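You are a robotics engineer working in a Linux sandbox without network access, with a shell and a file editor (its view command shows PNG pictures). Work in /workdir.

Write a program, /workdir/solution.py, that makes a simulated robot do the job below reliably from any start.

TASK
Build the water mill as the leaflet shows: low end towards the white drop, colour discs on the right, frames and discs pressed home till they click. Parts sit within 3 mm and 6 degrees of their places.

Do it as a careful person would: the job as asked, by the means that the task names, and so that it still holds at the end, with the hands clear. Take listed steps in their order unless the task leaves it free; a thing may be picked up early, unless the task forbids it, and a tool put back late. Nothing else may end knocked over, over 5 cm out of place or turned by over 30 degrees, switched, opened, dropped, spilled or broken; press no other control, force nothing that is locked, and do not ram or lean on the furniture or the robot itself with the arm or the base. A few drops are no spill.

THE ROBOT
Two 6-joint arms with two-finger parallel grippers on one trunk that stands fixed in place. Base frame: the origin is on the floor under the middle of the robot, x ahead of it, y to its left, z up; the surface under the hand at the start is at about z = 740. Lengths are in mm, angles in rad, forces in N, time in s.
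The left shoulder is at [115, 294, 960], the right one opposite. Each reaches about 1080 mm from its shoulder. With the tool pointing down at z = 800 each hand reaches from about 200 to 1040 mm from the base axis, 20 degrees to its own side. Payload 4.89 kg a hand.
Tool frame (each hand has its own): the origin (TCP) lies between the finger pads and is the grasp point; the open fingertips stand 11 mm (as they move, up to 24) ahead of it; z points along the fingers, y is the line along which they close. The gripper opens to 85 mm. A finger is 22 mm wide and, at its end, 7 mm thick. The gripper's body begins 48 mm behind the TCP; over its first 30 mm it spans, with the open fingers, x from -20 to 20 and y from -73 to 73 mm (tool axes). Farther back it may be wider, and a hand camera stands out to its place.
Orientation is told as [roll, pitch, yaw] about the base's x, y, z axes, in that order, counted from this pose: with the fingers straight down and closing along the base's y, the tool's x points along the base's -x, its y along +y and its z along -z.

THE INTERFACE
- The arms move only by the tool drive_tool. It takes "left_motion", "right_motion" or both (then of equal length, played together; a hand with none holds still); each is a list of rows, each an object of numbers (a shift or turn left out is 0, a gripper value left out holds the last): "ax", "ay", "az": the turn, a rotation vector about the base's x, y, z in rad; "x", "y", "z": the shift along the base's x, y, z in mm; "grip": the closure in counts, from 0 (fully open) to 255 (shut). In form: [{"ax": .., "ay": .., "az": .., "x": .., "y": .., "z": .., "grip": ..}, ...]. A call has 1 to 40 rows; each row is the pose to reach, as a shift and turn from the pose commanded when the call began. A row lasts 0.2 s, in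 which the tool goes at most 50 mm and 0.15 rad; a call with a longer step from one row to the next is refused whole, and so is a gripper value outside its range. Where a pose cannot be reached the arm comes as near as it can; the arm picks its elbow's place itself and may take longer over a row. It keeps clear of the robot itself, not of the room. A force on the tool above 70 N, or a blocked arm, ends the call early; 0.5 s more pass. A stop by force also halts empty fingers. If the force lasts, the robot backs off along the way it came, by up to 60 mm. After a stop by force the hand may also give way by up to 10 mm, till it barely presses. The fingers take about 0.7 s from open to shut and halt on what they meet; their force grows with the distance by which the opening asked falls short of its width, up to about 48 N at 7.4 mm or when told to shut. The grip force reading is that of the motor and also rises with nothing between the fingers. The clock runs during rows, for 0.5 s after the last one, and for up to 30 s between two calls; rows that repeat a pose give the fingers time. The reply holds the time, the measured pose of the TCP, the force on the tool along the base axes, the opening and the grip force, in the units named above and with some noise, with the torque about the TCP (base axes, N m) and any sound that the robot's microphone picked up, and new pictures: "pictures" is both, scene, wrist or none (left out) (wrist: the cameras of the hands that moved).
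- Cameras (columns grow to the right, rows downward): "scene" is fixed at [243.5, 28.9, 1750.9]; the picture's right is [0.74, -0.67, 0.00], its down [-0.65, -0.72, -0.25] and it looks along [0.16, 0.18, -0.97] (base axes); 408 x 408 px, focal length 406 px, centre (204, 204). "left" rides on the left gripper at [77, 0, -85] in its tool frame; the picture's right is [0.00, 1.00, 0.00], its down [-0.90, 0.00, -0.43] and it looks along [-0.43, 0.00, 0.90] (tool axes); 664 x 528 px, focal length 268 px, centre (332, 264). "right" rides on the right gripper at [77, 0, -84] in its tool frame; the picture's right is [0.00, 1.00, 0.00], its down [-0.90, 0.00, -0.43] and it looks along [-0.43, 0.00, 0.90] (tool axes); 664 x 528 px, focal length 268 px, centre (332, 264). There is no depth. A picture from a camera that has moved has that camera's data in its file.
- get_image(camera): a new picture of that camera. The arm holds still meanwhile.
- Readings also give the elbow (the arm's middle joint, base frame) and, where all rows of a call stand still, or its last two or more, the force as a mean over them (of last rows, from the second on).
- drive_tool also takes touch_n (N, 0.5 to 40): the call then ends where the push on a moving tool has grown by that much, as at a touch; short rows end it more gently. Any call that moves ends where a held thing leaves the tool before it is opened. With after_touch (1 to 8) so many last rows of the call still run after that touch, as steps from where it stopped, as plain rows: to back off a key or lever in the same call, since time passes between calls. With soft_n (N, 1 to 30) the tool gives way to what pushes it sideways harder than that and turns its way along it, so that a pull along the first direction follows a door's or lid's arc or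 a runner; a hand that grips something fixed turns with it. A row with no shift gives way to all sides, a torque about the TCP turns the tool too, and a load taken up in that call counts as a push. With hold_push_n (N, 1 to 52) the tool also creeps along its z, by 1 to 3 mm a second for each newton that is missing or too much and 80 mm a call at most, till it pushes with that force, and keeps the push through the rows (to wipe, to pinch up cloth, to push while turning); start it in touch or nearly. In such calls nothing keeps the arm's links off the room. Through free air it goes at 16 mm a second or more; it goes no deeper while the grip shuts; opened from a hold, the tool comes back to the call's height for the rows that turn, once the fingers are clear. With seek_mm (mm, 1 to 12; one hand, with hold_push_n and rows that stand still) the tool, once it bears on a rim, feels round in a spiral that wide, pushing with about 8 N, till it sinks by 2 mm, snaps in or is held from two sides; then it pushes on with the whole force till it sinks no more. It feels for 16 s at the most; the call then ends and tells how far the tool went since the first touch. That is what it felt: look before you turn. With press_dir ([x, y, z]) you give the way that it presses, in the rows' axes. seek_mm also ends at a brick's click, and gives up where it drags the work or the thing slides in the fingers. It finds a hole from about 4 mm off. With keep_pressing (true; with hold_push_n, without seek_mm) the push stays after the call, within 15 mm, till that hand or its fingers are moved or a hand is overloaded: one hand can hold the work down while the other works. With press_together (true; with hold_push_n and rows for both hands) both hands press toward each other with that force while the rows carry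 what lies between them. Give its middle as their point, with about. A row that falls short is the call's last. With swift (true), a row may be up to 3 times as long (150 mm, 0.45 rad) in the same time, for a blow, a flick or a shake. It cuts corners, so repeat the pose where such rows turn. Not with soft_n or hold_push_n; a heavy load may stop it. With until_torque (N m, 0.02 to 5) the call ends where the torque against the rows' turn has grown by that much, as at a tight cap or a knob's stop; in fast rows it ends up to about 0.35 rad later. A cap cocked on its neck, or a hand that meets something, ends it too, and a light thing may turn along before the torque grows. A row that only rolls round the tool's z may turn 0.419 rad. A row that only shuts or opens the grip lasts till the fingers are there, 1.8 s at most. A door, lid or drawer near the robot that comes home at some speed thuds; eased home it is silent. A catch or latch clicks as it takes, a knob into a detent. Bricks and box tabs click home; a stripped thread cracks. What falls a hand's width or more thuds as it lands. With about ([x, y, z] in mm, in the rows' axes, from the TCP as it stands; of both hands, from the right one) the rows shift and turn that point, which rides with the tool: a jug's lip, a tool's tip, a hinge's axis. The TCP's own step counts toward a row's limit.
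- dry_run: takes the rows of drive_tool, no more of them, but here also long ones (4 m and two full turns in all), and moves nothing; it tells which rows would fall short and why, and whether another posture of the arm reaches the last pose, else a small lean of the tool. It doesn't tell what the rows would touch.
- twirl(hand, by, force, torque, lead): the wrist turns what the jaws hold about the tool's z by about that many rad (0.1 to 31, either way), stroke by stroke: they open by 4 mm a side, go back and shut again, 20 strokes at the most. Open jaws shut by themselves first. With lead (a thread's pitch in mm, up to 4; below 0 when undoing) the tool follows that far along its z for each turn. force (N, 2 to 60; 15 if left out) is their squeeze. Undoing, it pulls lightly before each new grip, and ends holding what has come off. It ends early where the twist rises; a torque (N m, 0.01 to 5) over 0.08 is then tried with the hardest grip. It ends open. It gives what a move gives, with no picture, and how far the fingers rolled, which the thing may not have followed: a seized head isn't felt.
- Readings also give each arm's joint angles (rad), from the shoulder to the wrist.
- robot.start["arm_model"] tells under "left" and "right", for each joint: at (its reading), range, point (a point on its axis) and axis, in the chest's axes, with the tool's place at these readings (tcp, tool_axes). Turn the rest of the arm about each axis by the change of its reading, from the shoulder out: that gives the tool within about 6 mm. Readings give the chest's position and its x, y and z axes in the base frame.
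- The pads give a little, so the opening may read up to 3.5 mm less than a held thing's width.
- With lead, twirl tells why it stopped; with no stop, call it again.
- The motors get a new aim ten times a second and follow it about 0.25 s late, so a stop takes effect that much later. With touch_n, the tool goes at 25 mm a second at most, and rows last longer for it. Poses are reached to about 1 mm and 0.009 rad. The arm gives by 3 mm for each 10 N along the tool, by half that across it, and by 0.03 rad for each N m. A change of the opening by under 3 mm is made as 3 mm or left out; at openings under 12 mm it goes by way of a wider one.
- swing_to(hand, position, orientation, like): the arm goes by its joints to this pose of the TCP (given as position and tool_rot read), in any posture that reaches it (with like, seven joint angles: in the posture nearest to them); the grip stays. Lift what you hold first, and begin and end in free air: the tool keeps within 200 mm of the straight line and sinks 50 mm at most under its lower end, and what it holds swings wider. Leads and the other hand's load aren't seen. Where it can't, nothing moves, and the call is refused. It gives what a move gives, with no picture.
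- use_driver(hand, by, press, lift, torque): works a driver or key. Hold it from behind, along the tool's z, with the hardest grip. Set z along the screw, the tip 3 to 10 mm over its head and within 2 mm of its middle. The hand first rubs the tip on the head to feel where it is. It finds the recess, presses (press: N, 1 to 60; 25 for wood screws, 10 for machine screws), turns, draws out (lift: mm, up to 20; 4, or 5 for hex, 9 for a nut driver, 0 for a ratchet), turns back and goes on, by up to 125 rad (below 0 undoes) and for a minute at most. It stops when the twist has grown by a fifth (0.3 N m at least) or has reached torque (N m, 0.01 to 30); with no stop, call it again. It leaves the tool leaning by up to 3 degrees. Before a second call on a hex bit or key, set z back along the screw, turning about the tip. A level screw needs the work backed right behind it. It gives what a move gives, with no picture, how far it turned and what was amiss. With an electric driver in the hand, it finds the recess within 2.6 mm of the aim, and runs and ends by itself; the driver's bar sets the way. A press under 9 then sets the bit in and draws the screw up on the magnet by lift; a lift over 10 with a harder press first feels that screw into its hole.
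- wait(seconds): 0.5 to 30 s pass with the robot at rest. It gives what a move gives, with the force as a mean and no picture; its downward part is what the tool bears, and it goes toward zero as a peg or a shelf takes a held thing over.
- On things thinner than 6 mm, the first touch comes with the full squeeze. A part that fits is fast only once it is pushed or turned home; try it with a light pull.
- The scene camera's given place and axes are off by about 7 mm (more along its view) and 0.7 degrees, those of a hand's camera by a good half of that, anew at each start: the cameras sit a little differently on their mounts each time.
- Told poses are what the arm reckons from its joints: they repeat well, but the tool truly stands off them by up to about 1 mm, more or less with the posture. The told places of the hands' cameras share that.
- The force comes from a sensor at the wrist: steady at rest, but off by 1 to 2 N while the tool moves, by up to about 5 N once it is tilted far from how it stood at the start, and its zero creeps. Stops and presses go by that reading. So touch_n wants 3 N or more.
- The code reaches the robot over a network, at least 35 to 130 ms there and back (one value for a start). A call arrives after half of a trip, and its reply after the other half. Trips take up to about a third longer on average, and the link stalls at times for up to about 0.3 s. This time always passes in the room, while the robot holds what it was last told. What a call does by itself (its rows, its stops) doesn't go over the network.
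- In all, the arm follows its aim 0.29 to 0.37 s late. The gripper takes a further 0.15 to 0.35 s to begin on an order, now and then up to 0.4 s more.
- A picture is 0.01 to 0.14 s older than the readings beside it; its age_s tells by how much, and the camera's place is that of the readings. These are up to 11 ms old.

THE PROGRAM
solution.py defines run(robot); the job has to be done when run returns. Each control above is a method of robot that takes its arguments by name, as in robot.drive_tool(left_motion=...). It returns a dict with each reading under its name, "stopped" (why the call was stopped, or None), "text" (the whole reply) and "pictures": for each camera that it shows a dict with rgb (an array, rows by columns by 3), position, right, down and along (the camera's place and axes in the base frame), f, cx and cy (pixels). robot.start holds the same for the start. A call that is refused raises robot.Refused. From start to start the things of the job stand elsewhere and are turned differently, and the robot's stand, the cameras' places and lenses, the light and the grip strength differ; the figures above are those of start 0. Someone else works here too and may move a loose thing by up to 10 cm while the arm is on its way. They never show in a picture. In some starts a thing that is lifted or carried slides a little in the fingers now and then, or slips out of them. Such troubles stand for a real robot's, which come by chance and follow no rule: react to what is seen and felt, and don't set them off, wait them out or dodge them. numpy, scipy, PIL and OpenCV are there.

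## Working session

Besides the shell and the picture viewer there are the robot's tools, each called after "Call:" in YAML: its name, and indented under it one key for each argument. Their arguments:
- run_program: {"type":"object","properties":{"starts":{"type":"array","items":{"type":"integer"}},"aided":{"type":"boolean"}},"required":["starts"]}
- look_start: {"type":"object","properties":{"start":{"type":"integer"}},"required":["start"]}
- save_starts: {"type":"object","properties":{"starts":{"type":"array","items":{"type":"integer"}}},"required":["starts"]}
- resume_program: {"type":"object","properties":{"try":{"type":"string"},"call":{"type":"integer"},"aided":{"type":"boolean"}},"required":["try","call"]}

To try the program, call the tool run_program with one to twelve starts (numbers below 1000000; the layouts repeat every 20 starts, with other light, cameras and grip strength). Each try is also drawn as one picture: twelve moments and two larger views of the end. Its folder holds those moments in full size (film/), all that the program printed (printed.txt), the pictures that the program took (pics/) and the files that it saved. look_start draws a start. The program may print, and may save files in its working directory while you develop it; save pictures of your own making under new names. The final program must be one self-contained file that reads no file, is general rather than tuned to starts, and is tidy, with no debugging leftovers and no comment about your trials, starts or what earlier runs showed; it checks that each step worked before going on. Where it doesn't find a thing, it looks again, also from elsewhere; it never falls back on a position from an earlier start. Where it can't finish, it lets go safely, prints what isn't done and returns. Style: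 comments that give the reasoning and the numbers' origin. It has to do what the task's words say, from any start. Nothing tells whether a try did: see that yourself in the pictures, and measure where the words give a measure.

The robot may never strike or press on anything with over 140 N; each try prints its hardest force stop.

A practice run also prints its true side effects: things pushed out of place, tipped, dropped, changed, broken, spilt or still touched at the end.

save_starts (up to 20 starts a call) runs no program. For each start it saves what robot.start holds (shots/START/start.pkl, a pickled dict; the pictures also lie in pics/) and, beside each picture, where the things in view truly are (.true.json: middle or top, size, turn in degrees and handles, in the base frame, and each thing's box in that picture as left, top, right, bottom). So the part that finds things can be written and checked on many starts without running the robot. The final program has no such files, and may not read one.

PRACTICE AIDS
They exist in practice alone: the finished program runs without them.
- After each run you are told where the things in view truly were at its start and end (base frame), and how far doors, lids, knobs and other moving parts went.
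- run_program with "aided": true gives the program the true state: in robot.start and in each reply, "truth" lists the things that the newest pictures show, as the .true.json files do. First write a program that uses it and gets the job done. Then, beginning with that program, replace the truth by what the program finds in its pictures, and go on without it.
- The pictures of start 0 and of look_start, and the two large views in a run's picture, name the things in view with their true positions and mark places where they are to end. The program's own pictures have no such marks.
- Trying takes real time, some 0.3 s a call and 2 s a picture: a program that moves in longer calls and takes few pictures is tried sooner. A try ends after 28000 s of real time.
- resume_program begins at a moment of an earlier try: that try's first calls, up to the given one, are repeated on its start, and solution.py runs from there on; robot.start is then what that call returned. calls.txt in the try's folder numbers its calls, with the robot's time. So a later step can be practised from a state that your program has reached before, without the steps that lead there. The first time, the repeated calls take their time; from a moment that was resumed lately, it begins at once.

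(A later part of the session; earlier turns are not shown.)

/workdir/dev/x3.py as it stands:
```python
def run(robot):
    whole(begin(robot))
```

```bash
cd /workdir && cat src/50_bench.py src/55_grips.py
```

```text
# ----------------------------------------------------------------- the bench

# The height of each part's origin where it is laid out (in the rack, on the
# chocks, in the socket or on the tray), and the headings that look different.
LAID_OUT = {FRAME: (TABLE + 9, range(0, 360, 6)), FRAME_PAIR: (TABLE + 9, range(0, 360, 6)),
            WHEEL: (TABLE + 47, range(0, 360, 12)), DISC: (TRAY_FLOOR, [0]),
            BRIDGE: (TRAY_FLOOR, range(0, 360, 12)), HOPPER: (TABLE + 8, range(0, 180, 12)),
            STRAINER: (TRAY_FLOOR, range(0, 180, 12))}
STANDS = {FRAME_PAIR: RACK, WHEEL: CHOCKS, HOPPER: SOCKET}
PARTS = (FRAME, FRAME, WHEEL, WHEEL, BRIDGE, HOPPER, DISC, DISC, STRAINER)
# Sights of (heading, elevation, distance) at the table to the left (1) and right (-1) of the basin.
SIGHTS = {-1: [(-35, 60, 430), (-15, 55, 430), (0, 50, 430), (-35, 60, 500)],
          1: [(90, 55, 420), (75, 55, 420), (60, 55, 420), (75, 55, 500)]}


def block(x0=-3000, x1=3000, y0=-3000, y1=3000, z0=0, z1=3000):
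    return faces(box(x0, x1, y0, y1, z0, z1))


def righted(shape, T):
    """The same pose; for a round part, the one of its like poses whose z (a disc's x) is highest."""
    if shape.axis is None:
        return T
    return max((T @ spun("xyz"[shape.axis], angle) for angle in range(360)),
               key=lambda T: T[2, 0 if shape is DISC else 2])


class Bench(Rig):
    """Finds the things on the table and keeps track of them."""

    def __init__(self, robot):
        super().__init__(robot)
        self.basin, self.mill, self.trays, self.walls = None, [], {}, []
        # The left wall is not nearer than the arm reaches out at the start.
        balls = self.left.balls(self.left.T)
        self.wall = (balls[:, 1] + balls[:, 3]).max() if balls is not None else 0.0

    def loose(self, *shapes):
        return [t for t in self.things if t.shape in shapes and t not in (*self.mill, self.left.load)]

    def missing(self):
        """The shapes of the parts whose places are not known."""
        shapes = list(PARTS)
        for thing in self.things:
            if thing.shape in shapes:
                shapes.remove(thing.shape)
        return shapes

    def furnish(self):
        """Sets the room's blocks from the places of the basin and the trays.

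        The table stands along a wall on the left, with a kitchen counter and
        its oven on the right and the leaflet leaning on the wall behind. Each
        block is drawn at the nearest that these come to the trays. Until a tray
        is found, a high block covers where it and its parts may be.
        """
        x, y = self.basin.place[:2]
        self.room = [block(z1=TABLE)]
        if 1 in self.trays:
            left = self.trays[1].place
        else:
            left = (x - 60, y + 250)
            self.room.append(block(x0=x - 230, y0=y + 150, z1=TABLE + 190))
        if -1 in self.trays:
            right = self.trays[-1].place
        else:
            right = (x - 75, y - 250)
            self.room.append(block(x0=x - 230, y1=y - 120, z1=TABLE + 90))
        self.walls = [block(y0=max(self.wall + 5, left[1] + 145)),
                      block(x0=right[0] - 200, y1=right[1] - 160, z1=912),
                      block(x0=right[0] - 50, y1=right[1] - 245, z1=1200)]
        for rear, middle in ((x + 145, y), (left[0] + 180, left[1]), (right[0] + 180, right[1])):
            slope = [(rear, TABLE), (rear + 190, 1005), (rear + 190, 3000), (3000, 3000), (3000, TABLE)]
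            self.walls.append(faces(prism(slope, 1, middle - 140, middle + 140)))
        self.room += self.walls

    def on_table(self, points, beyond=0.0):
        """Which points are at most some way inside the walls, the counter and the leaflet."""
        return np.all([(points @ planes[:, :3].T + planes[:, 3]).max(-1) > -beyond for planes in self.walls], axis=0)

    def park(self, hand):
        """Takes a hand out of the other's way, to beside the trunk."""
        for x, y, z in ((290, 380, 1120), (330, 300, 1150), (350, 220, 1200), (400, 150, 1250)):
            T = shift(x, -y * hand.side, z) @ DOWN
            if gap(hand.T, T)[0] < 10 or self.travel(hand, T):
                return
        raise Trouble(f"the {hand.name} hand has no way back")

    # ---- the first look round

    def spot_basin(self):
        """Roughly where the basin is: the largest patch of its blue on the table."""
        poses = poses_around(shift(600, 200, TABLE), 420, range(0, 180, 15), 20)
        pictures = self.robot.start["pictures"]
        self.room = [block(z1=TABLE), block(x0=250, z1=TABLE + 190), block(y0=self.wall + 5)]
        for hand in (None, self.right, self.left):
            if hand:    # it may have hidden the basin
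                self.park(hand)
                pictures = {name: self.robot.get_image(camera=name)["pictures"][name] for name in pictures}
            for name in ("scene", "right", "left"):
                view = View(pictures[name], colour_cast([pictures[name]]))
                for T in best_poses(view, BASIN, poses, 1, 30, least=0.35):
                    return Thing(BASIN, T)
        raise Trouble("the basin is not to be seen")

    def find_mill(self, view):
        """Seeks the basin far round its last place, its -x end at the white drop; tells if it is found."""
        poses = poses_around(levelled(self.basin.T), 150, range(0, 180, 5), 10)
        hiders = [t for t in (self.left.load,) if t]
        found = search(view, BASIN, poses, hiders, count=5, apart=20, sigma=(15, 15, 5, 0.01, 0.01, 0.2))
        if not found or found[0][0] < (0.5 if len(self.mill) == 1 else 0.3):
            return False
        ways = [levelled(found[0][1].T) @ spun("z", half_turn) for half_turn in (0, 180)]
        if self.trays:      # it is only pushed about, not turned round
            T = min(ways, key=lambda T: gap(T, self.basin.T)[1])
        else:
            drop = np.insert(circle(4, 8, (DROP_X, 0)), 2, BASIN_FLOOR, axis=1)
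            white = [view.share("white", apply(T, drop)) for T in ways]
            if max(white) < min(white) + 0.4:
                return False
            T = ways[int(np.argmax(white))]
        T[2, 3] = TABLE
        change = T @ inv(self.basin.T)
        for thing in self.mill:
            thing.T = change @ thing.T
        return True

    def survey(self):
        """Finds the basin, the trays and the parts, and the left camera's true mount."""
        self.basin, self.trays = self.basin or self.spot_basin(), {}
        self.things, self.mill = [self.basin], [self.basin]
        self.furnish()
        self.park(self.right)
        hand = self.left
        for towards in (0, 45, 90):
            view = self.look_at(hand, self.basin.place, [(towards, 68, 340), (towards, 55, 340)])
            if view and self.find_mill(view):
                break
        else:
            raise Trouble("the basin's white drop is not to be seen")
        self.furnish()
        # The trays flank the basin. Seen from four sides, it also shows how the camera sits.
        over_wheels = self.look_aside(-1)
        close = self.look_at(hand, self.basin.middle, [(45, 50, 250), (30, 55, 270), (60, 60, 270)])
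        over_frames = self.look_aside(1)
        views = [v for v in (view, over_wheels, close, over_frames) if v]
        body = Body([self.basin], self.basin.T, (15, 15, 0.4, 0.002, 0.002, 0.1))
        mount = fit(views, [body], reaches=(14, 10, 8, 6, 6, 4, 3, 2, 2), calibrate=True)
        if body.support < 0.7 or not (over_wheels and over_frames):
            raise Trouble("the basin does not show clearly")
        hand.mount = mount
        for view in views:
            view.mount, view.T = mount, view.told @ mount
        self.take_stock(over_frames, 1, (FRAME_PAIR, BRIDGE, DISC, DISC))
        self.take_stock(over_wheels, -1, (HOPPER, WHEEL, WHEEL, STRAINER))

    def look_aside(self, side):
        return self.look_at(self.left, self.basin.place + [0, 170 * side, 20], SIGHTS[side])

    def take_stock(self, view, side, shapes):
        """Finds the left (1) or right (-1) tray and the parts laid out on it."""
        guess = shift(*self.basin.place[:2], TABLE) @ shift(y=265 * side)
        found = search(view, TRAY, poses_around(guess, 120, range(-12, 13, 3), 8), self.things, count=3)
        if not found:
            raise Trouble("a tray is not to be seen")
        tray = self.trays[side] = found[0][1]
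        self.things.append(tray)
        self.furnish()
        parts = []
        for shape in shapes:
            thing = self.find(view, shape, tray.place, 280)
            if thing:
                new = [Thing(FRAME, thing.T @ shift(y=y)) for y in RACK_Y] if shape is FRAME_PAIR else [thing]
                parts += new
                self.things += new + ([Thing(STANDS[shape], thing.T)] if shape in STANDS else [])
        if parts:   # now that it is known what hides what, all fit better
            fit([view], [resting([t], LAID_OUT[t.shape][0]) for t in parts], self.things, (6, 4, 3, 2))

    def find(self, view, shape, near, radius, instead_of=None, to_beat=0.0):
        """A thing of a shape, standing as it was laid out, that is not yet known."""
        height, headings = LAID_OUT[shape]
        known = [t for t in self.things if t is not instead_of]
        poses = poses_around(shift(near[0], near[1], height), radius, headings, 8 if radius > 60 else 5)
        free = self.on_table(poses[:, :3, 3], 20)
        for twin in (t for t in known if t.shape is shape):
            free &= norm(poses[:, :3, 3] - twin.place, axis=1) > 35
        found = search(view, shape, poses[free], known, count=5) if free.any() else []
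        if found and shape is WHEEL:    # only the white axle tells its two ends apart
            ways = np.array([found[0][1].T @ spun("z", half_turn) for half_turn in (0, 180)])
            found = search(view, shape, ways, known, count=2)
        return found[0][1] if found and found[0][0] > max(0.55, to_beat) else None

    # ---- looking again

    def confirm(self, views, thing):
        """Fits a loose thing where it was last seen, and gives its support; 1 if it is hidden."""
        before = thing.T
        if thing.level:
            body = resting([thing], LAID_OUT[thing.shape][0])
        else:
            body = floating(thing, (3, 3, 3, 0.03, 0.03, 0.03))
        fit(views, [body], self.things, (8, 6, 4, 3, 2, 2))
        if body.count <= 30 or body.support < 0.5:
            thing.T = before
        return body.support if body.count > 30 else 1.0

    def refind(self, view, thing):
        """Makes sure of a loose thing's pose just before it is grasped."""
        support = self.confirm([view], thing)
        # A fair fit may still be a wrong one, as when it is off by one row of the strainer's holes.
        found = thing.level and support < 0.85 and self.find(view, thing.shape, thing.place, 30, thing, support)
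        if found:
            thing.T = found.T
        elif support < 0.5:
            self.things.remove(thing)
            raise Trouble(f"the {thing.shape.name} is not where it was")

    def measure(self, hand):
        """Fits the held part and the mill in one picture; either may have been shifted."""
        view, load = self.look(hand), hand.load
        others = [t for t in self.things if t is not load]
        for second_try in (False, True):
            before = [t.T for t in (load, *self.mill)]
            held, mill = Body([load], hand.T, IN_HAND), resting(self.mill, TABLE)
            fit([view], [held, mill], others, (8, 6, 4, 3, 2, 2))
            slid, moved = held.count > 30 and held.support < 0.55, mill.count > 60 and mill.support < 0.4
            if slid or held.count <= 30:
                load.T = before[0]
            if moved or mill.count <= 60:
                for thing, T in zip(self.mill, before[1:]):
                    thing.T = T
            if not (slid or moved) or second_try:
                break
            if slid:
                slides = itertools.product(range(-21, 22, 3), range(-21, 22, 3), np.radians(range(-45, 46, 5)))
                poses = np.array([hand.T @ step(np.array([x, 0, z, 0, a, 0])) @ hand.hold for x, z, a in slides])
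                for _, found in search(view, load.shape, poses, others, 6, 6, IN_HAND, hand.T)[:1]:
                    load.T = found.T
            if moved:
                self.find_mill(view)
        hand.carry(load)
        if slid or moved:
            raise Trouble(f"the {load.shape.name if slid else 'mill'} is not where it was")

    def misplaced(self, views, thing, slack):
        """Whether the views show a part of the mill more than `slack` mm or 5 degrees off its place."""
        goal = inv(self.basin.T) @ thing.T
        part = floating(thing, (4, 4, 4, 0.04, 0.04, 0.04))
        fit(views, [part, resting([t for t in self.mill if t is not thing], TABLE)], self.things)
        seen, thing.T = Thing(thing.shape, thing.T), self.basin.T @ goal
        off = norm(seen.middle - thing.middle) > slack or gap(seen.T, thing.T)[1] > np.radians(5)
        return part.count > 30 and (off or part.support < 0.35)

    def look_round(self, point, distance, count=3):
        """Views of a point from several sides, as far apart as the arm can get."""
        views, headings = [], []
        for towards in (10, 90, -60, 130, 50, -25, 170, -100):
            if len(views) < count and all(abs(towards - other) > 30 for other in headings):
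                sights = [(towards, elevation, distance + more) for more in (0, 70) for elevation in (55, 68, 42)]
                view = self.look_at(self.left, point, sights)
                if view:
                    views.append(view)
                    headings.append(towards)
        return views

    def review(self):
        """Looks over the whole table, and hunts for each part that is not where it was."""
        ahead = self.look_at(self.left, self.basin.middle, [(0, 65, 470), (20, 55, 470), (45, 55, 470)])
        views = [view for view in (ahead, self.look_aside(-1), self.look_aside(1)) if view]
        if not views:
            raise Trouble("the hand finds no way to look from")
        for view in views:
            before, mill = [t.T for t in self.mill], resting(self.mill, TABLE)
            fit(views, [mill], self.things)
            if mill.support > 0.4:
                break
            for thing, T in zip(self.mill, before):
                thing.T = T
            self.find_mill(view)
        self.furnish()
        # A fallen part is found first, as it may cover others.
        for shape in self.missing():
            self.hunt(views, shape)
        lost = [t for t in self.mill[1:] if self.misplaced(views, t, 5)]
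        lost += [t for t in self.loose(*PARTS) if self.confirm(views, t) < 0.5]
        self.mill = [t for t in self.mill if t not in lost]
        self.things = [t for t in self.things if t not in lost]
        for thing in lost:
            self.hunt(views, thing.shape)

    def hunt(self, views, shape):
        """Takes a close look at the largest stray patches of a part's colour, till one is the part."""
        spots = []
        for view in views:
            for area, middle, _ in itertools.islice(blobs(view.stray(shape, self.things, self.basin.place)), 20):
                eye, ray = view.T[:3, 3], view.rays(middle)
                point = eye + ray * (TABLE + 25 - eye[2]) / min(ray[2], -0.1)
                size = area / (view.scale_at(point) * shape.radius) ** 2
                if 0.1 < size < 6 and norm(point - self.basin.place) < 520 and self.on_table(point, 40):
                    spots.append((min(size, 1.0), point))
        # A patch counts the more, the more views agree on it.
        spots.sort(key=lambda spot: -sum(size for size, point in spots if norm(point - spot[1]) < 50))
        tried = []
        for _, point in spots:
            if len(tried) < 3 and all(norm(point - other) > 70 for other in tried):
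                tried.append(point)
                if self.examine(shape, point):
                    return

    def examine(self, shape, point):
        """Looks from close by for a part that lies near a point; gives it, or None."""
        # However the part lies there, it is within this block.
        (x, y, z), r = point, shape.radius
        self.room.append(block(x - r, x + r, y - r, y + r, z1=z + r))
        try:
            thing = self.recognise(self.look_round(point, 210 + r), shape, point)
        finally:
            self.room.pop()
        if thing:
            self.things.append(thing)
        return thing

    def recognise(self, views, shape, near):
        """The part that some close views show near a point, in whatever pose; or None."""
        patches = [patch for view in views for patch in [Patch(view, shape, self.things, near)] if patch.own.any()]
        if len(patches) < 2:
            return None
        guesses = tumble(patches, shape, near)[:6]
        guesses += [Thing(shape, t.T, level=False) for t in [self.find(patches[0].view, shape, near, 60)] if t]
        if shape.axis is not None:  # its patch is the same with the ends swapped
            middle = shift(*shape.patch_points.mean(0) * np.eye(3)[shape.axis])
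            guesses += [Thing(shape, t.T @ middle @ spun("x", 180) @ inv(middle), level=False) for t in guesses[:3]]
        rated = []
        for thing in guesses:
            body = floating(thing, LYING)
            fit(views, [body], self.things, (10, 8, 6, 6, 4, 3, 2, 2))
            for view in views:
                view.T = view.told @ view.mount
            likeness = np.mean([patch.likeness(thing) for patch in patches])
            if body.support > 0.45 and likeness > 0.4 and apply(thing.T, shape.skin)[:, 2].min() > TABLE - 4:
                rated.append((body.support + likeness, thing))
        if not rated:
            return None
        thing = max(rated, key=lambda pair: pair[0])[1]
        thing.T = righted(shape, thing.T)
        return thing


# --------------------------------------------------------- grips and places

class Grip:
    """The tool's pose T in a part's axes, the width held, and the openings to come and go with."""

    def __init__(self, tip, axes, width, opening, parting):
        self.T = shift(*tip) @ axes @ shift(z=-tip_ahead(width))
        self.width, self.opening, self.parting = width, opening, parting


def frame_grips():
    """By a horn beside the upper notch, one finger in the notch.

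    The front horn is above the frame's centre of mass. The tool leans to keep the
    wrist off the wall behind the rack; the larger leans are for a frame that lies
    flat. Only a finger's last 7 mm are thin enough for the notch, and only close
    to the horn, so the hand is set 0.85 mm off the horn's middle.
    """
    grips = []
    for spin, (x, width) in itertools.product((0, 180), ((-1.7, 26.4), (50.2, 51.3))):
        for lean, side in itertools.product((25, 30, 35, 42, 50, 58, 66, 75, 90), (1, -1)):
            axes = leaning(lean, 90 * side)
            lower = np.interp(lean, (42, 66), (-3, 6))      # centres the pad on what it covers of the horn
            tip = apply(shift(x, -6 * side, 158) @ axes, (lower, 0, 7))
            grips.append(Grip(tip, axes @ spun("z", spin), width, width + 3.1, width + 3.1))
    return grips


def wheel_grips():
    """By the side plates, the fingertips 4 mm short of the hub."""
    return [Grip(apply(axes, (0, 0, -12)), axes, 2 * WHEEL_HALF, 62, 54)
            for spin in (0, 180) for lean in (0, 15, -15, 30, -30, 42, -42)
            for axes in [leaning(lean, 0, spin)]]


def disc_grips(leans=(55, 61, 49), side=np.eye(4)):
    """By the rim, the fingers' lowest corners 1 mm above the tray.

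    The more the tool leans here, the more upright it is once the disc is turned
    on edge. The camera is on the upper side, where it looks at the face.
    """
    grips = []
    for lean, towards in itertools.product(leans, sorted(range(-90, 270, 15), key=lambda a: abs(a - 90))):
        axes = side @ spun("z", towards) @ shift(2, 0, 1) @ leaning(lean, 0, 180)
        grips.append(Grip(apply(axes, (11, 0, 0)), pose(axes=axes[:3, :3]), 2 * DISC_RADIUS, 64, 60))
    return grips


def block_grips(x, y, floor, towards, width, spare=16):
    """Across an upright block or wall, the fingers' lowest corners just above `floor`."""
    return [Grip((x, y, floor + 11 * abs(np.sin(np.radians(lean)))), leaning(lean, towards, spin),
                 width, width + spare, width + 12)
            for lean in (0, 12, -12, 24, -24, 36, -36, 48, -48, 60, -60) for spin in (0, 180)]


def pinches(point, axis, width):
    """From all round a closing axis, the fingertips 6 mm beyond a point."""
    closing = {"x": spun("z", 90), "y": np.eye(4), "z": spun("x", 90)}[axis]
    return [Grip(apply(shift(*point) @ axes, (0, 0, 6)), axes, width, width + 14, width + 12)
            for angle in range(0, 360, 15) for spin in (0, 180)
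            for axes in [closing @ spun("y", angle) @ spun("z", spin)]]


def spare_grips(shape):
    """Grips that cannot put a part into the mill, but can turn it over or move it."""
    if shape is DISC:
        back = shift(z=DISC_THICK) @ spun("x", 180)
        return disc_grips((0, 30)) + disc_grips((45, 55, 30, 0), back)
    both = (1, -1)
    spots = {BRIDGE: [((x, s * SLOT_Y, 9), "y", 20) for s in both for x in (-25, 35)]      # rails
             + [((-20, s * y, 38.5), "x", 54) for s in both for y in (0, 50)]              # deck
             + [((-15, s * 54, 20.75), "z", 41.5) for s in both],                          # sides
             HOPPER: [((0, 0, 8), "x", 20), ((0, 0, 8), "y", 20)] + [((0, s * 38, 62), "x", 56) for s in both],
             STRAINER: [((0, 0, 27), "y", 14), ((0, 0, 27), "x", 26)] + [((0, y, 2), "x", 49) for y in (-36, 0, 36)]}
    return [grip for spot in spots.get(shape, []) for grip in pinches(*spot)]


def rests(shape):
    """The ways in which a part may be set down on a flat place, the upright one first."""
    if shape is DISC:
        return [np.eye(4)] + [spun("x", 90) @ spun("z", angle) for angle in range(0, 360, 15)]
    if shape is HOPPER:     # it lies on a face of its funnel
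        return [spun("x", 53.5), spun("x", -53.5), spun("y", 71.6), spun("y", -71.6)]
    if shape in (BRIDGE, STRAINER):
        return [np.eye(4)] + [spun(axis, angle) for axis in "xy" for angle in (90, -90)]
    return [np.eye(4)]


class Place:
    """Where a part goes in the mill's axes, and how.

    `goals` are the poses that are all the same to the mill. The part comes from
    the direction `way` and may first meet the mill `entry` mm before its goal.
    """

    def __init__(self, name, shape, grips, goals, entry, way=UP):
        self.name, self.shape, self.grips = name, shape, grips
        self.goals, self.entry, self.way = goals, entry, np.array(way, float)
        self.exit = UP * 45 if self.way @ UP else self.way * 25 + UP * 15     # for the open hand
        self.clicks = shape in (FRAME, DISC)
        self.thing, self.clicked, self.presses = None, False, 0


def leaflet():
    """The places of the parts, in the leaflet's order."""
    def turns(T, axis, degrees):
        return [T @ spun(axis, angle) for angle in range(0, 360, degrees)]

    slots = [shift(SLOT_X, y, SLOT_FLOOR) for y in (SLOT_Y, -SLOT_Y)]
    axles = [shift(SLOT_X + x, 0, SLOT_FLOOR + floor + AXLE_RADIUS) for x, floor, _ in NOTCHES]
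    bridge = shift(SLOT_X + PIN_X - HOLE_X, 0, SLOT_FLOOR + FRAME_TOP)
    hopper = bridge @ shift(COLLAR_X, 0, COLLAR_TOP - HOPPER_NECK)
    places = [Place(f"{which} frame", FRAME, frame_grips(), slots, SLOT_TOP - SLOT_FLOOR)
              for which in ("first", "second")]
    places += [Place(f"{which} wheel", WHEEL, wheel_grips(), turns(axle, "y", 15), top - floor + 3)
               for which, axle, (_, floor, top) in zip(("lower", "upper"), axles, NOTCHES)]
    places += [Place(f"{which} disc", DISC, disc_grips(),
                     turns(axle @ shift(y=LONG_END + DISC_BORE) @ spun("x", 90), "z", 15), DISC_BORE, (0, -1, 0))
               for which, axle in zip(("lower", "upper"), axles)]
    by_collar = block_grips(COLLAR_X, 0, 43, 0, 34) + block_grips(COLLAR_X, 0, 43, 90, 34)
    by_rim = block_grips(0, 0, HOPPER_TOP - 16, 90, 56)
    for x, y, towards in ((0, 49, 0), (0, -49, 0), (27, 0, 90), (-27, 0, 90)):
        by_rim += block_grips(x, y, HOPPER_TOP - 15, towards, 2)
    by_tab = block_grips(0, 0, TAB_TOP - 22, 0, 14, 20) + block_grips(0, 0, TAB_TOP - 18, 90, 26)
    return places + [
        Place("bridge", BRIDGE, by_collar, [bridge], PIN_TOP - FRAME_TOP),
        Place("hopper", HOPPER, by_rim, turns(hopper, "z", 180), HOPPER_NECK),
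        Place("strainer", STRAINER, by_tab, turns(hopper @ shift(z=STRAINER_SEAT), "z", 180),
              HOPPER_TOP - STRAINER_SEAT)]
```

```bash
cd /workdir && cat src/60_job.py
```

```text
# ------------------------------------------------------------------- the job

def way_up(T):
    """The steepest way on which open fingers at a pose pass what is between them."""
    return unit(UP - T[2, 1] * T[:3, 1])


class Job(Bench):
    """The left hand places all parts; the right one only helps to press the discs on."""

    SETBACKS = 12   # after so many the job is given up

    def __init__(self, robot):
        super().__init__(robot)
        self.places = leaflet()

    # ---- choosing grips

    def free_goals(self, place):
        return [goal for goal in place.goals if not any(
            t.shape is place.shape and norm(t.place - apply(self.basin.T, goal[:3, 3])) < 20 for t in self.mill)]

    def plan(self, hand, place, thing):
        """For each grip, the goals at which the hand is clear with it, the best first.

        The best is where the tool is most upright and, of the two slots, the one
        further from the rack: so no frame has to be carried over the other.
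        """
        obstacles, free, plans = self.obstacles(hand, [thing]), self.free_goals(place), {}
        shifts = [shift(), shift(*place.exit), shift(*place.way * (place.entry + 20))]
        for grip in place.grips:
            def rank(goal):
                return round((goal @ grip.T)[2, 2], 3), (self.basin.T @ goal)[1, 3]

            goals = [goal for goal in sorted(free, key=rank)[:5] if all(
                obstacles.distance(hand.balls(self.basin.T @ S @ goal @ grip.T, grip.parting, laden=False)) > 3
                for S in shifts)]
            if goals:
                plans[grip] = goals
        if thing.level:
            return plans
        # For a fallen part, the tool should be as upright as may be both there and at the mill.
        order = sorted(plans, key=lambda grip: round((thing.T @ grip.T)[2, 2] + (plans[grip][0] @ grip.T)[2, 2], 1))
        return {grip: plans[grip] for grip in order}

    def usable(self, hand, thing, grips, T=None):
        """The grips that have room at a thing, or would have if it lay at T."""
        T = thing.T if T is None else T
        around, itself = self.obstacles(hand, [thing]), Obstacles(Thing(thing.shape, T).blocks())
        for grip in grips:
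            tool = T @ grip.T
            if tool[2, 2] < -0.45 and abs(tool[2, 1]) < 0.7 and all(
                    itself.distance(gripper_balls(at, grip.opening)) > -2.5
                    and around.distance(hand.balls(at, grip.opening, laden=False)) > 0.5
                    for at in (shift(*way_up(tool) * rise) @ tool for rise in (0, 12, 25, 45))):
                yield grip

    # ---- taking and putting down

    def take(self, hand, thing, grips):
        """Grasps a thing with the first grip that has room, looking again just before.

        Returns that grip, or None if none of them can be reached.
        """
        def above(grip, rise):
            return shift(*way_up(thing.T @ grip.T) * rise) @ thing.T @ grip.T

        for _ in range(5):
            grip = next((grip for grip in self.usable(hand, thing, grips)
                         if self.travel(hand, above(grip, 45), grip.opening)), None)
            if not grip:
                return None
            self.refind(self.look(hand), thing)
            distance, angle = gap(hand.aim, above(grip, 45))
            if distance > 8 or angle > 0.1:
                continue
            self.slide(hand, above(grip, 35))
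            if not self.feel(hand, above(grip, 0), 8):
                self.grip(hand, 0)
                if abs(hand.opening - grip.width) < 3:
                    hand.width = hand.opening
                    hand.carry(thing)
                    return grip
                self.grip(hand, grip.opening)
            self.slide(hand, above(grip, 45))
        raise Trouble(f"the {thing.shape.name} could not be grasped")

    def lift(self, hand):
        """Lifts the load out of its stand. A fallen part may sag as it is lifted, so it is looked at."""
        self.slide(hand, shift(z=25) @ hand.aim, 8)
        if not hand.load.level:
            self.measure(hand)
        hand.load.level = False

    def let_go(self, hand, opening, way=UP * 45):
        hand.carry(None)
        self.grip(hand, opening)
        self.slide(hand, shift(*way) @ hand.aim, 12)

    def lodgings(self, hand, thing, hold, ways):
        """Free poses on the trays and in the basin at which the hand can set a thing down."""
        spots = [apply(tray.T, (x, y, 0))[:2].tolist() + [TRAY_FLOOR] for tray in self.trays.values()
                 for x in range(-105, 106, 35) for y in range(-80, 81, 40)]
        spots += [apply(self.basin.T, (x, 0, BASIN_FLOOR)) for x in (-40, 0, 40) if len(self.mill) < 3]
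        spots = sorted(np.array(spots), key=lambda spot: norm(spot - thing.middle))
        obstacles, shape = self.obstacles(hand, [thing]), thing.shape
        for rest, towards in itertools.product(ways, range(0, 360, 30)):
            centred = spun("z", towards + heading(self.basin.T)) @ rest @ shift(*-shape.middle)
            centred[2, 3] -= apply(centred, shape.corners)[:, 2].min()
            tool = centred @ inv(hold)
            if tool[2, 2] > -0.45 or abs(tool[2, 1]) > 0.7:
                continue
            # Raised by 8 mm, the thing has to be 6 mm from all around it.
            free = (T for T in (shift(*spot) @ centred for spot in spots)
                    if obstacles.distance(skin_balls(shape, shift(z=8) @ T)) > 6
                    and obstacles.distance(hand.balls(T @ inv(hold), hand.opening + 12, laden=False)) > 1)
            yield from itertools.islice(free, 4)

    def set_down(self, hand, poses):
        """Puts the load down at the first of some poses that can be reached; tells if it did."""
        for T in itertools.islice(poses, 8):
            tool = T @ inv(hand.hold)
            if self.travel(hand, shift(z=25) @ tool):
                self.feel(hand, shift(z=-5) @ tool, 4, 1.5)
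                self.let_go(hand, hand.opening + (3 if hand.load.shape is FRAME else 12), way_up(tool) * 45)
                return True
        return False

    def turn_over(self, hand, thing, plans):
        """Lays a part so that one of the planned grips has room; failing that, more upright."""
        ways = rests(thing.shape)
        grips = sorted(self.usable(hand, thing, spare_grips(thing.shape) + list(plans)),
                       key=lambda grip: abs((thing.T @ grip.T)[2, 2] + 0.75))

        def good(T):
            return any(self.usable(hand, thing, plans, T))

        def better(T):
            return T[2, 2] > thing.T[2, 2] + 0.4

        for wanted, grip in itertools.product((good, better), grips[:40]):
            if any(map(wanted, self.lodgings(hand, thing, inv(grip.T), ways))) and self.take(hand, thing, [grip]):
                poses = list(itertools.islice(filter(wanted, self.lodgings(hand, thing, inv(grip.T), ways)), 8))
                self.lift(hand)
                if self.set_down(hand, poses):
                    return
                break
        raise Trouble(f"the {thing.shape.name} lies out of reach")

    # ---- building

    def insert(self, hand, place, goals):
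        """Brings the load to a goal, lined up by sight; where it catches, a little aside."""
        way, entry = place.way, place.entry
        u, v = np.eye(3)[np.abs(way) < 0.5]

        def tool(offset):
            return self.basin.T @ shift(*offset) @ goal @ inv(hand.hold)

        for _ in range(4):
            for goal in goals:
                if self.travel(hand, tool(way * (entry + 20))):
                    break
            else:
                raise Trouble(f"there is no way to the {place.name}'s place")
            self.measure(hand)
            if gap(hand.aim, tool(way * (entry + 20)))[0] < 12:
                break
        # Downwards the touch tells the end. Sideways the mill slides before a touch
        # is felt, so the part first goes 5 mm in, and the picture tells if it caught.
        stages = (-3,) if way @ UP else (entry - 5, 0.5)
        for aside in (0 * u, 0 * u, v, -v, u, -u):
            self.slide(hand, tool(aside + way * (entry + 5)))
            self.measure(hand)
            self.slide(hand, tool(aside + way * (entry + 2)))
            for height in stages:
                self.feel(hand, tool(aside + way * height), 5, 1.2)
                self.measure(hand)
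                if (apply(inv(self.basin.T), hand.load.place) - goal[:3, 3]) @ way > max(height, 0) + 3:
                    break
            else:
                return goal
        self.slide(hand, tool(way * (entry + 20)))
        raise Trouble(f"the {place.name} does not go into its place")

    def press(self, place, pushes):
        """Presses harder step by step until it clicks, and eases off.

        `pushes` gives each hand's pose at the touch and the direction to press in.
        """
        def go(force):
            goals = {hand: shift(*give(T, force * way)) @ T for hand, (T, way) in pushes.items()}
            self.drive({hand: [blend(hand.aim, T, min(k / 5, 1)) for k in range(1, 8)] for hand, T in goals.items()})

        place.presses += 1
        try:
            for force in (12, 22, 32, 42, 52):      # push fits take up to 45 N
                if not self.clicks:
                    go(force)
            go(0)
        finally:
            place.clicked = self.clicks > 0

    def poke(self, hand, point, way):
        """Brings the shut fingertips 15 mm before a point; gives their pose at the touch."""
        obstacles = self.obstacles(hand)
        towards = np.degrees(np.arctan2(way[1], way[0]))
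        for roll, lean, spin in itertools.product((0, 25, -25, 45), (40, 32, 50, 25, 60), (0, 180)):
            axes = pose(axes=turn(np.radians(-roll) * way * np.sign(way[1]))) @ leaning(lean, towards, spin)
            edges = apply(axes, [(x, 0, tip_ahead(0)) for x in (-11, 11)])
            T = shift(*point - edges[np.argmax(edges @ way)]) @ axes
            before = shift(*-15 * way) @ T
            if obstacles.distance(hand.balls(before, 0)) > 6 and self.travel(hand, before, 0):
                return T
        raise Trouble(f"the {hand.name} hand cannot get at the axle")

    def press_disc(self, place):
        """The mill is light, so one hand presses the disc and the other the axle's far end."""
        x, _, z = place.goals[0][:3, 3]
        along = self.basin.T[:3, 1]
        ends = [((x, LONG_END + DISC_BORE - DISC_THICK - 1, z), along), ((x, SHORT_END, z), -along)]
        ends.sort(key=lambda end: end[1][1])
        pushes = {hand: (self.poke(hand, apply(self.basin.T, point), way), way)
                  for hand, (point, way) in zip((self.left, self.right), ends)}
        self.drive({hand: [blend(hand.aim, T, min(k / 5, 1)) for k in range(1, 7)] for hand, (T, _) in pushes.items()})
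        self.press(place, pushes)
        self.drive({hand: [shift(*-back * way) @ T for back in (7, 15, 15)] for hand, (T, way) in pushes.items()})
        self.park(self.right)

    def fit_in(self, place, thing, goal):
        place.thing, thing.T = thing, self.basin.T @ goal
        self.mill.append(thing)

    def fetch(self, hand, place):
        """Takes a part for a place, sets it in and, if it is a frame, presses it home."""
        parts = self.loose(place.shape)
        if not parts:
            raise Trouble(f"the {place.name} is not to be seen")
        # A fallen part goes first, as it may lie on others. Else the nearest leaves the hand most room.
        thing = min(parts, key=lambda t: (t.level, norm(t.place[:2])))
        self.clicks = 0
        for _ in range(3):
            plans = self.plan(hand, place, thing)
            grip = self.take(hand, thing, plans)
            if grip:
                break
            self.turn_over(hand, thing, plans)
            self.things.remove(thing)   # it may have settled or rolled
            thing = self.examine(thing.shape, thing.middle)
            if not thing:
                raise Trouble(f"the {place.name} is not where it was put")
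        else:
            raise Trouble(f"the {place.name} is out of reach")
        self.lift(hand)
        goal = self.insert(hand, place, plans[grip])
        if place.shape is FRAME:
            self.press(place, {hand: (hand.aim, -UP)})
        self.fit_in(place, thing, goal)
        self.let_go(hand, grip.parting, self.basin.T[:3, :3] @ place.exit)
        # The task allows 3 mm. A frame that has clicked is right; a disc is yet to be pressed.
        slack = 6 if place.clicks else 2.6
        view = self.look(hand)
        if self.misplaced([view], thing, slack) and not place.clicked:
            if self.misplaced([view] + self.look_round(thing.middle, 260, 2), thing, slack):
                self.mill.remove(thing)
                self.things.remove(thing)
                raise Trouble(f"the {place.name} does not sit right")

    def press_frame(self, hand, place):
        """Presses a frame that already stands in its slot."""
        grip = self.take(hand, place.thing, place.grips)
        if not grip:
            raise Trouble(f"the {place.name} is out of reach")
        hand.carry(None)
        self.clicks = 0
        self.press(place, {hand: (hand.aim, -UP)})
        self.let_go(hand, grip.parting)

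    def is_done(self, place):
        return place.thing in self.mill and (place.clicked or not place.clicks or place.presses >= 3)

    def build(self, place):
        """Takes a place one step further."""
        if place.thing not in self.mill:
            place.clicked, place.presses = False, 0
            # A part that slipped out right over its place may have fallen into it.
            for thing, goal in itertools.product(self.loose(place.shape), self.free_goals(place)):
                distance, angle = gap(thing.T, self.basin.T @ goal)
                if distance < 3 and angle < (0.05 if place.shape.axis is None else 0.15):
                    return self.fit_in(place, thing, goal)
            self.fetch(self.left, place)
        elif place.shape is FRAME:
            self.press_frame(self.left, place)
        else:
            self.press_disc(place)

    def clear_hands(self):
        """Lets go of what is held, where it is supported, and draws the right hand back."""
        hand = self.left
        if hand.load:
            load = hand.load
            in_mill = self.obstacles(hand).distance(skin_balls(load.shape, load.T)) < 0
            if in_mill or not self.set_down(hand, self.lodgings(hand, load, hand.hold, rests(load.shape))):
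                self.feel(hand, shift(z=TABLE - 5 - apply(load.T, load.shape.corners)[:, 2].min()) @ hand.aim, 4)
                self.let_go(hand, hand.opening + (3 if load.shape is FRAME else 12))
            self.things.remove(load)
        self.park(self.right)

    def assemble(self):
        """Works through the leaflet; after each setback, and at the end, it looks everything over."""
        setbacks, surveyed, sure = 0, False, True
        while True:
            try:
                if not surveyed:
                    self.survey()
                    surveyed = True
                if not sure:
                    self.clear_hands()
                    self.review()
                    sure = True
                place = next((place for place in self.places if not self.is_done(place)), None)
                if place:
                    self.build(place)
                elif self.inspect():
                    return
            except Trouble as trouble:
                print(f"Setback: {trouble}.")
                setbacks, sure = setbacks + 1, False
                if setbacks >= self.SETBACKS:
                    return

    def inspect(self):
        """Looks at the finished mill from three sides."""
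        views = self.look_round(apply(self.basin.T, (0, 0, 170)), 330)
        for place in self.places:
            if views and not place.clicked and self.misplaced(views, place.thing, 3):
                self.mill.remove(place.thing)
                self.things.remove(place.thing)
                raise Trouble(f"the {place.name} does not sit right")
        return True

    def finish(self):
        """Leaves the hands empty and clear, and tells what is not done."""
        try:
            self.clear_hands()
            self.park(self.left)
        except Trouble as trouble:
            print(f"Not clear: {trouble}.")
        undone = [f"the {place.name} is not " + ("pressed home" if place.thing in self.mill else "in its place")
                  for place in self.places if place.thing not in self.mill or place.clicks and not place.clicked]
        print("Not done: " + "; ".join(undone) + "." if undone else "The mill is built.")


def run(robot):
    job = Job(robot)
    try:
        job.assemble()
    finally:
        job.finish()
```

```bash
cd /workdir && cat dev/hooks.py dev/build.py dev/lib.py dev/x3.py dev/mock.py dev/mockall.sh; ls runs | tail -20
```

```text
# ======== development hooks
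import pickle, base64, time, zlib
from PIL import Image
import builtins
def print(*a,**k):
    with open('log.txt','a') as f: builtins.print(*a,**k,file=f)
SHAPES={k:s for k,s in list(globals().items()) if isinstance(s,Shape)}
def show(T): return f"{T[:3,3].round(1)} {Rotation.from_matrix(T[:3,:3]).as_euler('xyz',True).round(2)}"
class Spy:
    def __init__(s,robot,n=0): s.r=robot; s.start=robot.start; s.Refused=robot.Refused; s.n=n; s.pic=0; s.last=None
    def __getattr__(s,name):
        f=getattr(s.r,name)
        def call(**kw):
            r=f(**kw); s.n+=1
            if name=='dry_run':
                if VERBOSE>1 or 'short' in r['text']: print(f'#{s.n} dry',r['text'][:300])
            elif name=='get_image': print(f'#{s.n} look',kw['camera']); s.last=r
            else:
                s.last=r
                for h in('left','right'):
                    if h+'_motion' in kw or name=='wait' and h=='left':
                        o={k:v for k,v in kw.items() if 'motion' not in k}; m=kw.get(h+'_motion',[{}])
                        print(f"#{s.n} t{r['t']} {h[0]} {len(m)}r{'' if 'grip' not in m[0] else ' g%d'%m[0]['grip']} {o or ''} p{r[h+'_position']} F{r[h+'_ft_force']} M{r[h+'_wrist_torque']} o{r[h+'_opening']}",(r['stopped'] or '')[:110],{k:v for k,v in r.items() if 'sound' in k or 'hear' in k} or '')
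                if VERBOSE>2: print(r['text'])
            return r
        return call
def overlay(view,things,others=(),sc=2):
    im=cv2.resize((255*(view.image/255.)**0.8).astype('uint8'),None,fx=sc,fy=sc,interpolation=cv2.INTER_CUBIC)
    for t in things:
        P,n,c,_,s=visible_edges(view,t,[o for o in dict.fromkeys([*things,*others]) if o is not t]+view.hiders); uv=view.project(apply(t.T,P))
        for p,sl in zip(uv,s):
            q=np.round((p+0.5)*sc-0.5).astype(int); im[q[1]:q[1]+2,q[0]:q[0]+2]=(255,0,255) if sl else (0,255,255)
    return Image.fromarray(im[::-1,::-1].copy())
def freeze(o,memo):
    if isinstance(o,Shape): return ('@shape',[k for k,s in SHAPES.items() if s is o][0])
    if isinstance(o,Spy): return ('@robot',)
    if type(o).__name__ in ('Thing','Hand','Job','Grip'):
        if id(o) in memo: return ('@ref',id(o))
        memo.add(id(o)); return ('@obj',id(o),type(o).__name__,{k:freeze(v,memo) for k,v in o.__dict__.items()})
    if isinstance(o,list): return [freeze(v,memo) for v in o]
    if isinstance(o,dict): return {k:freeze(v,memo) for k,v in o.items()}
    return o
def thaw(o,memo,robot):
    if isinstance(o,tuple) and o and isinstance(o[0],str) and o[0][0]=='@':
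        if o[0]=='@shape': return SHAPES.get(o[1]) or SHAPES[o[1].upper()]
        if o[0]=='@robot': return robot
        if o[0]=='@ref': return memo[o[1]]
        x=memo[o[1]]=object.__new__(globals()[o[2]]); x.__dict__.update({k:thaw(v,memo,robot) for k,v in o[3].items()}); return x
    if isinstance(o,list): return [thaw(v,memo,robot) for v in o]
    if isinstance(o,dict): return {k:thaw(v,memo,robot) for k,v in o.items()}
    return o
def checkpoint(job,name):
    pickle.dump((job.robot.n,freeze(job,set())),open(f'cp_{name}.pkl','wb')); print(f'== checkpoint {name} after call {job.robot.n}')
def begin(robot):
    global SPY,JOB
    np.set_printoptions(suppress=True,linewidth=200)
    if STATE:
        n,st=pickle.loads(zlib.decompress(base64.b64decode(STATE))); SPY=Spy(robot,n); JOB=thaw(st,{},SPY)
    else:
        SPY=Spy(robot); JOB=Job(SPY)
    return JOB
_fit,_search,_look=fit,search,Rig.look
QUIET=[0]
def search(view,shape,*a,**k):
    QUIET[0]+=1; r=_search(view,shape,*a,**k); QUIET[0]-=1
    print('   search',shape.name,[(round(float(s),2),t.place.round().tolist(),round(heading(t.T))) for s,t in r[:3]]); return r
def fit(views,bodies,others=(),*a,**k):
    r=_fit(views,bodies,others,*a,**k)
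    if not QUIET[0]:
        for b in bodies: print(f'   fit {b.things[0].shape.name} sup {b.support:.2f} n {b.count} dx {b.x[:3].round(2)} {np.degrees(b.x[3:]).round(2)} -> {show(b.things[0].T)}')
        if k.get('calibrate'): print('   mount',show(r))
        if DRAW: overlay(views[-1],[t for b in bodies for t in b.things],others).save(f'fit_{SPY.n:03d}.jpg',quality=88)
    return r
def look(self,hand):
    v=_look(self,hand)
    if DRAW: pickle.dump((SPY.last['pictures'][hand.name],hand.name,freeze(self,set()),SPY.last.get('truth')),open(f'view_{SPY.n:03d}.pkl','wb'))
    return v
Rig.look=look

import traceback
def guarded(f):
    def run(robot):
        try: f(robot)
        except Exception as e:
            print(''.join(traceback.format_exception(e))); builtins.print(f'after #{SPY.n}, mill {len(JOB.mill)}:',repr(e)[:200])
    return run
# python3 dev/build.py [exp.py] [checkpoint.pkl] [-v N]   (no arguments: the clean program)
import sys,glob,base64,zlib,pickle
a=sys.argv[1:]; v=1
if '-v' in a: i=a.index('-v'); v=int(a[i+1]); del a[i:i+2]
s=''.join(open(f).read() for f in sorted(glob.glob('/workdir/src/[0-9]*.py'))).rstrip()+'\n'
if a:
    st=None
    if len(a)>1:
        raw=open(glob.glob(a[1])[0],'rb').read(); st=base64.b64encode(zlib.compress(raw)).decode(); print('resume after call',pickle.loads(raw)[0])
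    s+=f'\nVERBOSE={v}\nDRAW={int(v>0)}\nSTATE={st!r}\n'+open('/workdir/dev/hooks.py').read()+open(a[0]).read()+'\nrun=guarded(run)\n'
compile(s,'solution.py','exec'); open('/workdir/solution.py','w').write(s)
import sys,glob,pickle,json,time
sys.path.insert(0,'/workdir/dev')
exec(''.join(open(f).read() for f in sorted(glob.glob('/workdir/src/[0-9]*.py'))))
from PIL import Image
from mont import load,mont
def overlay(view,things,sc=2,crop=None,others=()):
    im=cv2.resize((255*(view.image/255.)**0.8).astype('uint8'),None,fx=sc,fy=sc,interpolation=cv2.INTER_CUBIC)
    allp=[]
    for t in things:
        P,n,c,_,s=visible_edges(view,t,[o for o in [*things,*others] if o is not t]+(view.hiders if t.shape.name!='pads' else [])); uv=view.project(apply(t.T,P)); allp.append(uv)
        for p,sl in zip(uv,s):
            q=np.round((p+0.5)*sc-0.5).astype(int); k=1+(sc>1.5); im[q[1]:q[1]+k,q[0]:q[0]+k]=(255,0,255) if sl else (0,255,255)
    if crop and allp:
        a=np.vstack(allp); lo=np.maximum(a.min(0)-crop,0)*sc; hi=(a.max(0)+crop)*sc
        im=im[int(lo[1]):int(hi[1]),int(lo[0]):int(hi[0])]
    return Image.fromarray(im[::-1,::-1].copy())
NAMES={'mill basin':(BASIN,90,740),'side frame':(FRAME,90,749),'paddle wheel':(WHEEL,-93+3,787),'colour disc':(DISC,0,745),'yellow bridge':(BRIDGE,90,745),'orange hopper':(HOPPER,90,748),'hopper strainer':(STRAINER,90,745),'frame tray':(TRAY,90,740),'wheel tray':(TRAY,90,740)}
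def true_things(lst):
    out=[]
    for t in lst:
        if t['name'] in NAMES:
            sh,dy,z=NAMES[t['name']]; out.append(Thing(sh,shift(*t['centre'][:2],z)@spun('z',t['yaw']+dy)))
    return out
def show(T): return f"{T[:3,3].round(1)} {Rotation.from_matrix(T[:3,:3]).as_euler('xyz',True).round(2)}"
_h=open('/workdir/dev/hooks.py').read()
SHAPES={k:s for k,s in list(globals().items()) if isinstance(s,Shape)}
class Spy: pass
exec(_h[_h.index('def freeze'):_h.index('def checkpoint')])
def runpath(run):
    r,_,st=str(run).partition('_'); return glob.glob(f'/workdir/runs/{int(r):03d}_start{st or "*"}')[0]
def getview(run,n):
    pic,name,st,truth=pickle.load(open(f'{runpath(run)}/view_{n:03d}.pkl','rb')); j=thaw(st,{},None); h=getattr(j,name)
    v=View(pic,h.cast,h.mount); v.hiders=[j.left.fingers(),j.right.fingers()]; v.pads=h.pads(); return v,j,h
def getcp(run,name): return thaw(pickle.load(open(f'{runpath(run)}/cp_{name}.pkl','rb'))[1],{},None)
np.set_printoptions(suppress=True,linewidth=200)
def residuals(v,t,others,key=None):
    P,n,c,s,b=visible_edges(v,t,[o for o in others if o is not t]+v.hiders); W=apply(t.T,P)
    m,su=find_edges(v,v.project(W),n,c,b,2); d=apply(inv(v.T),W)[:,2]; mm=m*d/v.focal
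    G={}
    for p,x,w,sl,nn,cc in zip(P,mm,su,s,n,c): G.setdefault(key(p,sl,nn,cc),[]).append((x,w))
    for k in sorted(G):
        a=np.array(G[k]); ok=a[:,1]>0.15
        if len(a)>=5: print('     ',k,len(a),ok.sum(),round(np.median(a[ok,0]),2) if ok.any() else None)
def why(j,h,T,opening,ignore=()):
    a=posture(h.side,T)
    if a is None: return 'IK'
    b=h.balls(T,opening)
    if b is None: return f'roll{a[0][5]:.1f}'
    best=[]
    def d(planes): 
        x=(b[:,:3]@planes[:,:3].T+planes[:,3]).max(1)-b[:,3]; return x.min(),x.argmin()
    for k,p in enumerate(j.room): best.append((*d(p),f'room{k}'))
    for t in j.things:
        if t is not h.load and t not in ignore:
            for p in t.blocks(): best.append((*d(p),t.shape.name))
    o=j.other(h); ob=o.balls(o.T); x=norm(b[:,None,:3]-ob[:,:3],axis=2)-b[:,3:]-ob[:,3]; best.append((x.min(),x.min(1).argmin(),'arm'))
    c,k,nm=min(best); part=['upper','elbow','fore','w1','w2','w3','body','cam','finger','load'][np.searchsorted([7,10,19,23,26,31,32,34,52],k,side='right')]
    return f'{c:.0f}:{part}-{nm}'
def run(robot):
    j=begin(robot)
    if not j.basin: j.survey(); checkpoint(j,'surveyed')
    for k,place in enumerate(leaflet()):
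        if k<len(j.mill)-1: continue
        print('=====',place.name); j.build(place); checkpoint(j,f's{k}')
# offline reach check: perfect robot, true things
exec(open('/workdir/dev/lib.py').read())
class Fake:
    class Refused(Exception): pass
    def __init__(s,st): s.start=st
class Mock(Job):
    def reachable(s,hand,poses): return True
    def drive(s,paths,grip=None,**o):
        for h,p in paths.items():
            if not h.can_follow([h.aim]+list(p)): s.log.append('!follow')
            if h.load: s.high=max(s.high,max(apply(T@h.hold,h.load.shape.skin)[:,2].min() for T in p)-TABLE)
            h.T=h.aim=p[-1]; s.rowcount+=len(p)
            if grip is not None: h.opening=grip if grip or not s.width else s.width
            if h.load: h.load.T=h.T@h.hold
        s.clicks+=1
        return {'stopped':None}
    def look(s,h): return 1
    def measure(s,h,*a): pass
    def refind(s,v,t): return True
    def misplaced(s,*a): return False
    def examine(s,shape,p): s.log.append('turned'); s.things.append(s.cur); s.cur.T=righted(shape,s.cur.T); return s.cur
    def usable(s,hand,thing,grips,T=None):
        for g in super().usable(hand,thing,grips,T):
            if T is None: s.width=g.width
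            yield g
    def take(s,hand,thing,grips,*a):
        s.cur=thing; s.high=0
        g=super().take(hand,thing,grips,*a); s.width=0; s.log.append(f'g{s.place.grips.index(g)}' if g in s.place.grips else 'spare' if g else 'none'); return g
    def fit_in(s,*a): super().fit_in(*a); s.log.append(f'h{s.high:.0f}')
    def feel(s,h,goal,force,*a):
        s.drive({h:[shift(z=5*(force==4))@goal]}); return False
    def poke(s,hand,p,w):
        T=super().poke(hand,p,w); s.log.append(f'{hand.name[0]}{np.degrees(np.arccos(-T[2,2])):.0f}'); return T
def truth(n):
    out={}
    for f in glob.glob(f'/workdir/shots/{n}/pics/*.true.json'):
        for t in json.load(open(f))['things']: out[(t['name'],tuple(t['centre']))]=t
    return list(out.values())
def setup(n):
    st=pickle.load(open(f'/workdir/shots/{n}/start.pkl','rb')); j=Mock(Fake(st)); j.log=[]; j.width=0; j.rowcount=0; j.high=0
    for t in true_things(truth(n)):
        if t.shape is DISC: t.T=shift(*t.place)
        j.things.append(t)
    fr=sorted(j.loose(FRAME),key=lambda t:t.place[1])
    if sum(t.shape is TRAY for t in j.things)<2: j.things.append(Thing(TRAY,fr[0].T@shift(-47,-35,-9)))
    j.basin=[t for t in j.things if t.shape is BASIN][0]; j.mill=[j.basin]
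    for t in j.things:
        if t.shape is TRAY: j.trays[1 if t.place[1]>j.basin.place[1] else -1]=t
    for t in j.loose(WHEEL): t.T=shift(*t.place)@spun('z',heading(j.trays[-1].T))@shift(y=9)
    j.things+=[Thing(STANDS[t.shape],t.T) for t in j.loose(WHEEL,HOPPER)]+[Thing(RACK,fr[0].T@shift(y=28.5))]
    j.furnish(); return j
def do(j,place):
    j.place=place; j.log.append('|')
    while not j.is_done(place): j.build(place)
if __name__=='__main__':
    for n in map(int,sys.argv[1:]) if sys.argv[1:] else range(20):
        j=setup(n); t0=time.time()
        if j.missing(): j.log.append(f'(missing {len(j.missing())})')
        try:
            j.park(j.right)
            for place in j.places: do(j,place)
            j.log.append(f'| v{len(j.look_round(apply(j.basin.T,(0,0,170)),330))}'); j.park(j.left)
        except Trouble as e: j.log.append(f'FAIL {place.name}: {e!r}')
        print(n,' '.join(j.log).replace(' | ','|'),j.rowcount,f'{time.time()-t0:.0f}s',flush=True)
cd /workdir; (python3 dev/mock.py 0 1 2 3 4 5 6 7 8 9 > /tmp/m1.txt 2>&1 &  python3 dev/mock.py 10 11 12 13 14 15 16 17 18 19 > /tmp/m2.txt 2>&1; wait); cat /tmp/m1.txt /tmp/m2.txt
015_start0
016_start0
017_start0
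018_start0
019_start0
020_start0
021_start1
021_start2
021_start3
021_start4
021_start5
021_start6
022_start10
022_start11
022_start12
022_start13
022_start5
022_start7
022_start8
022_start9
```

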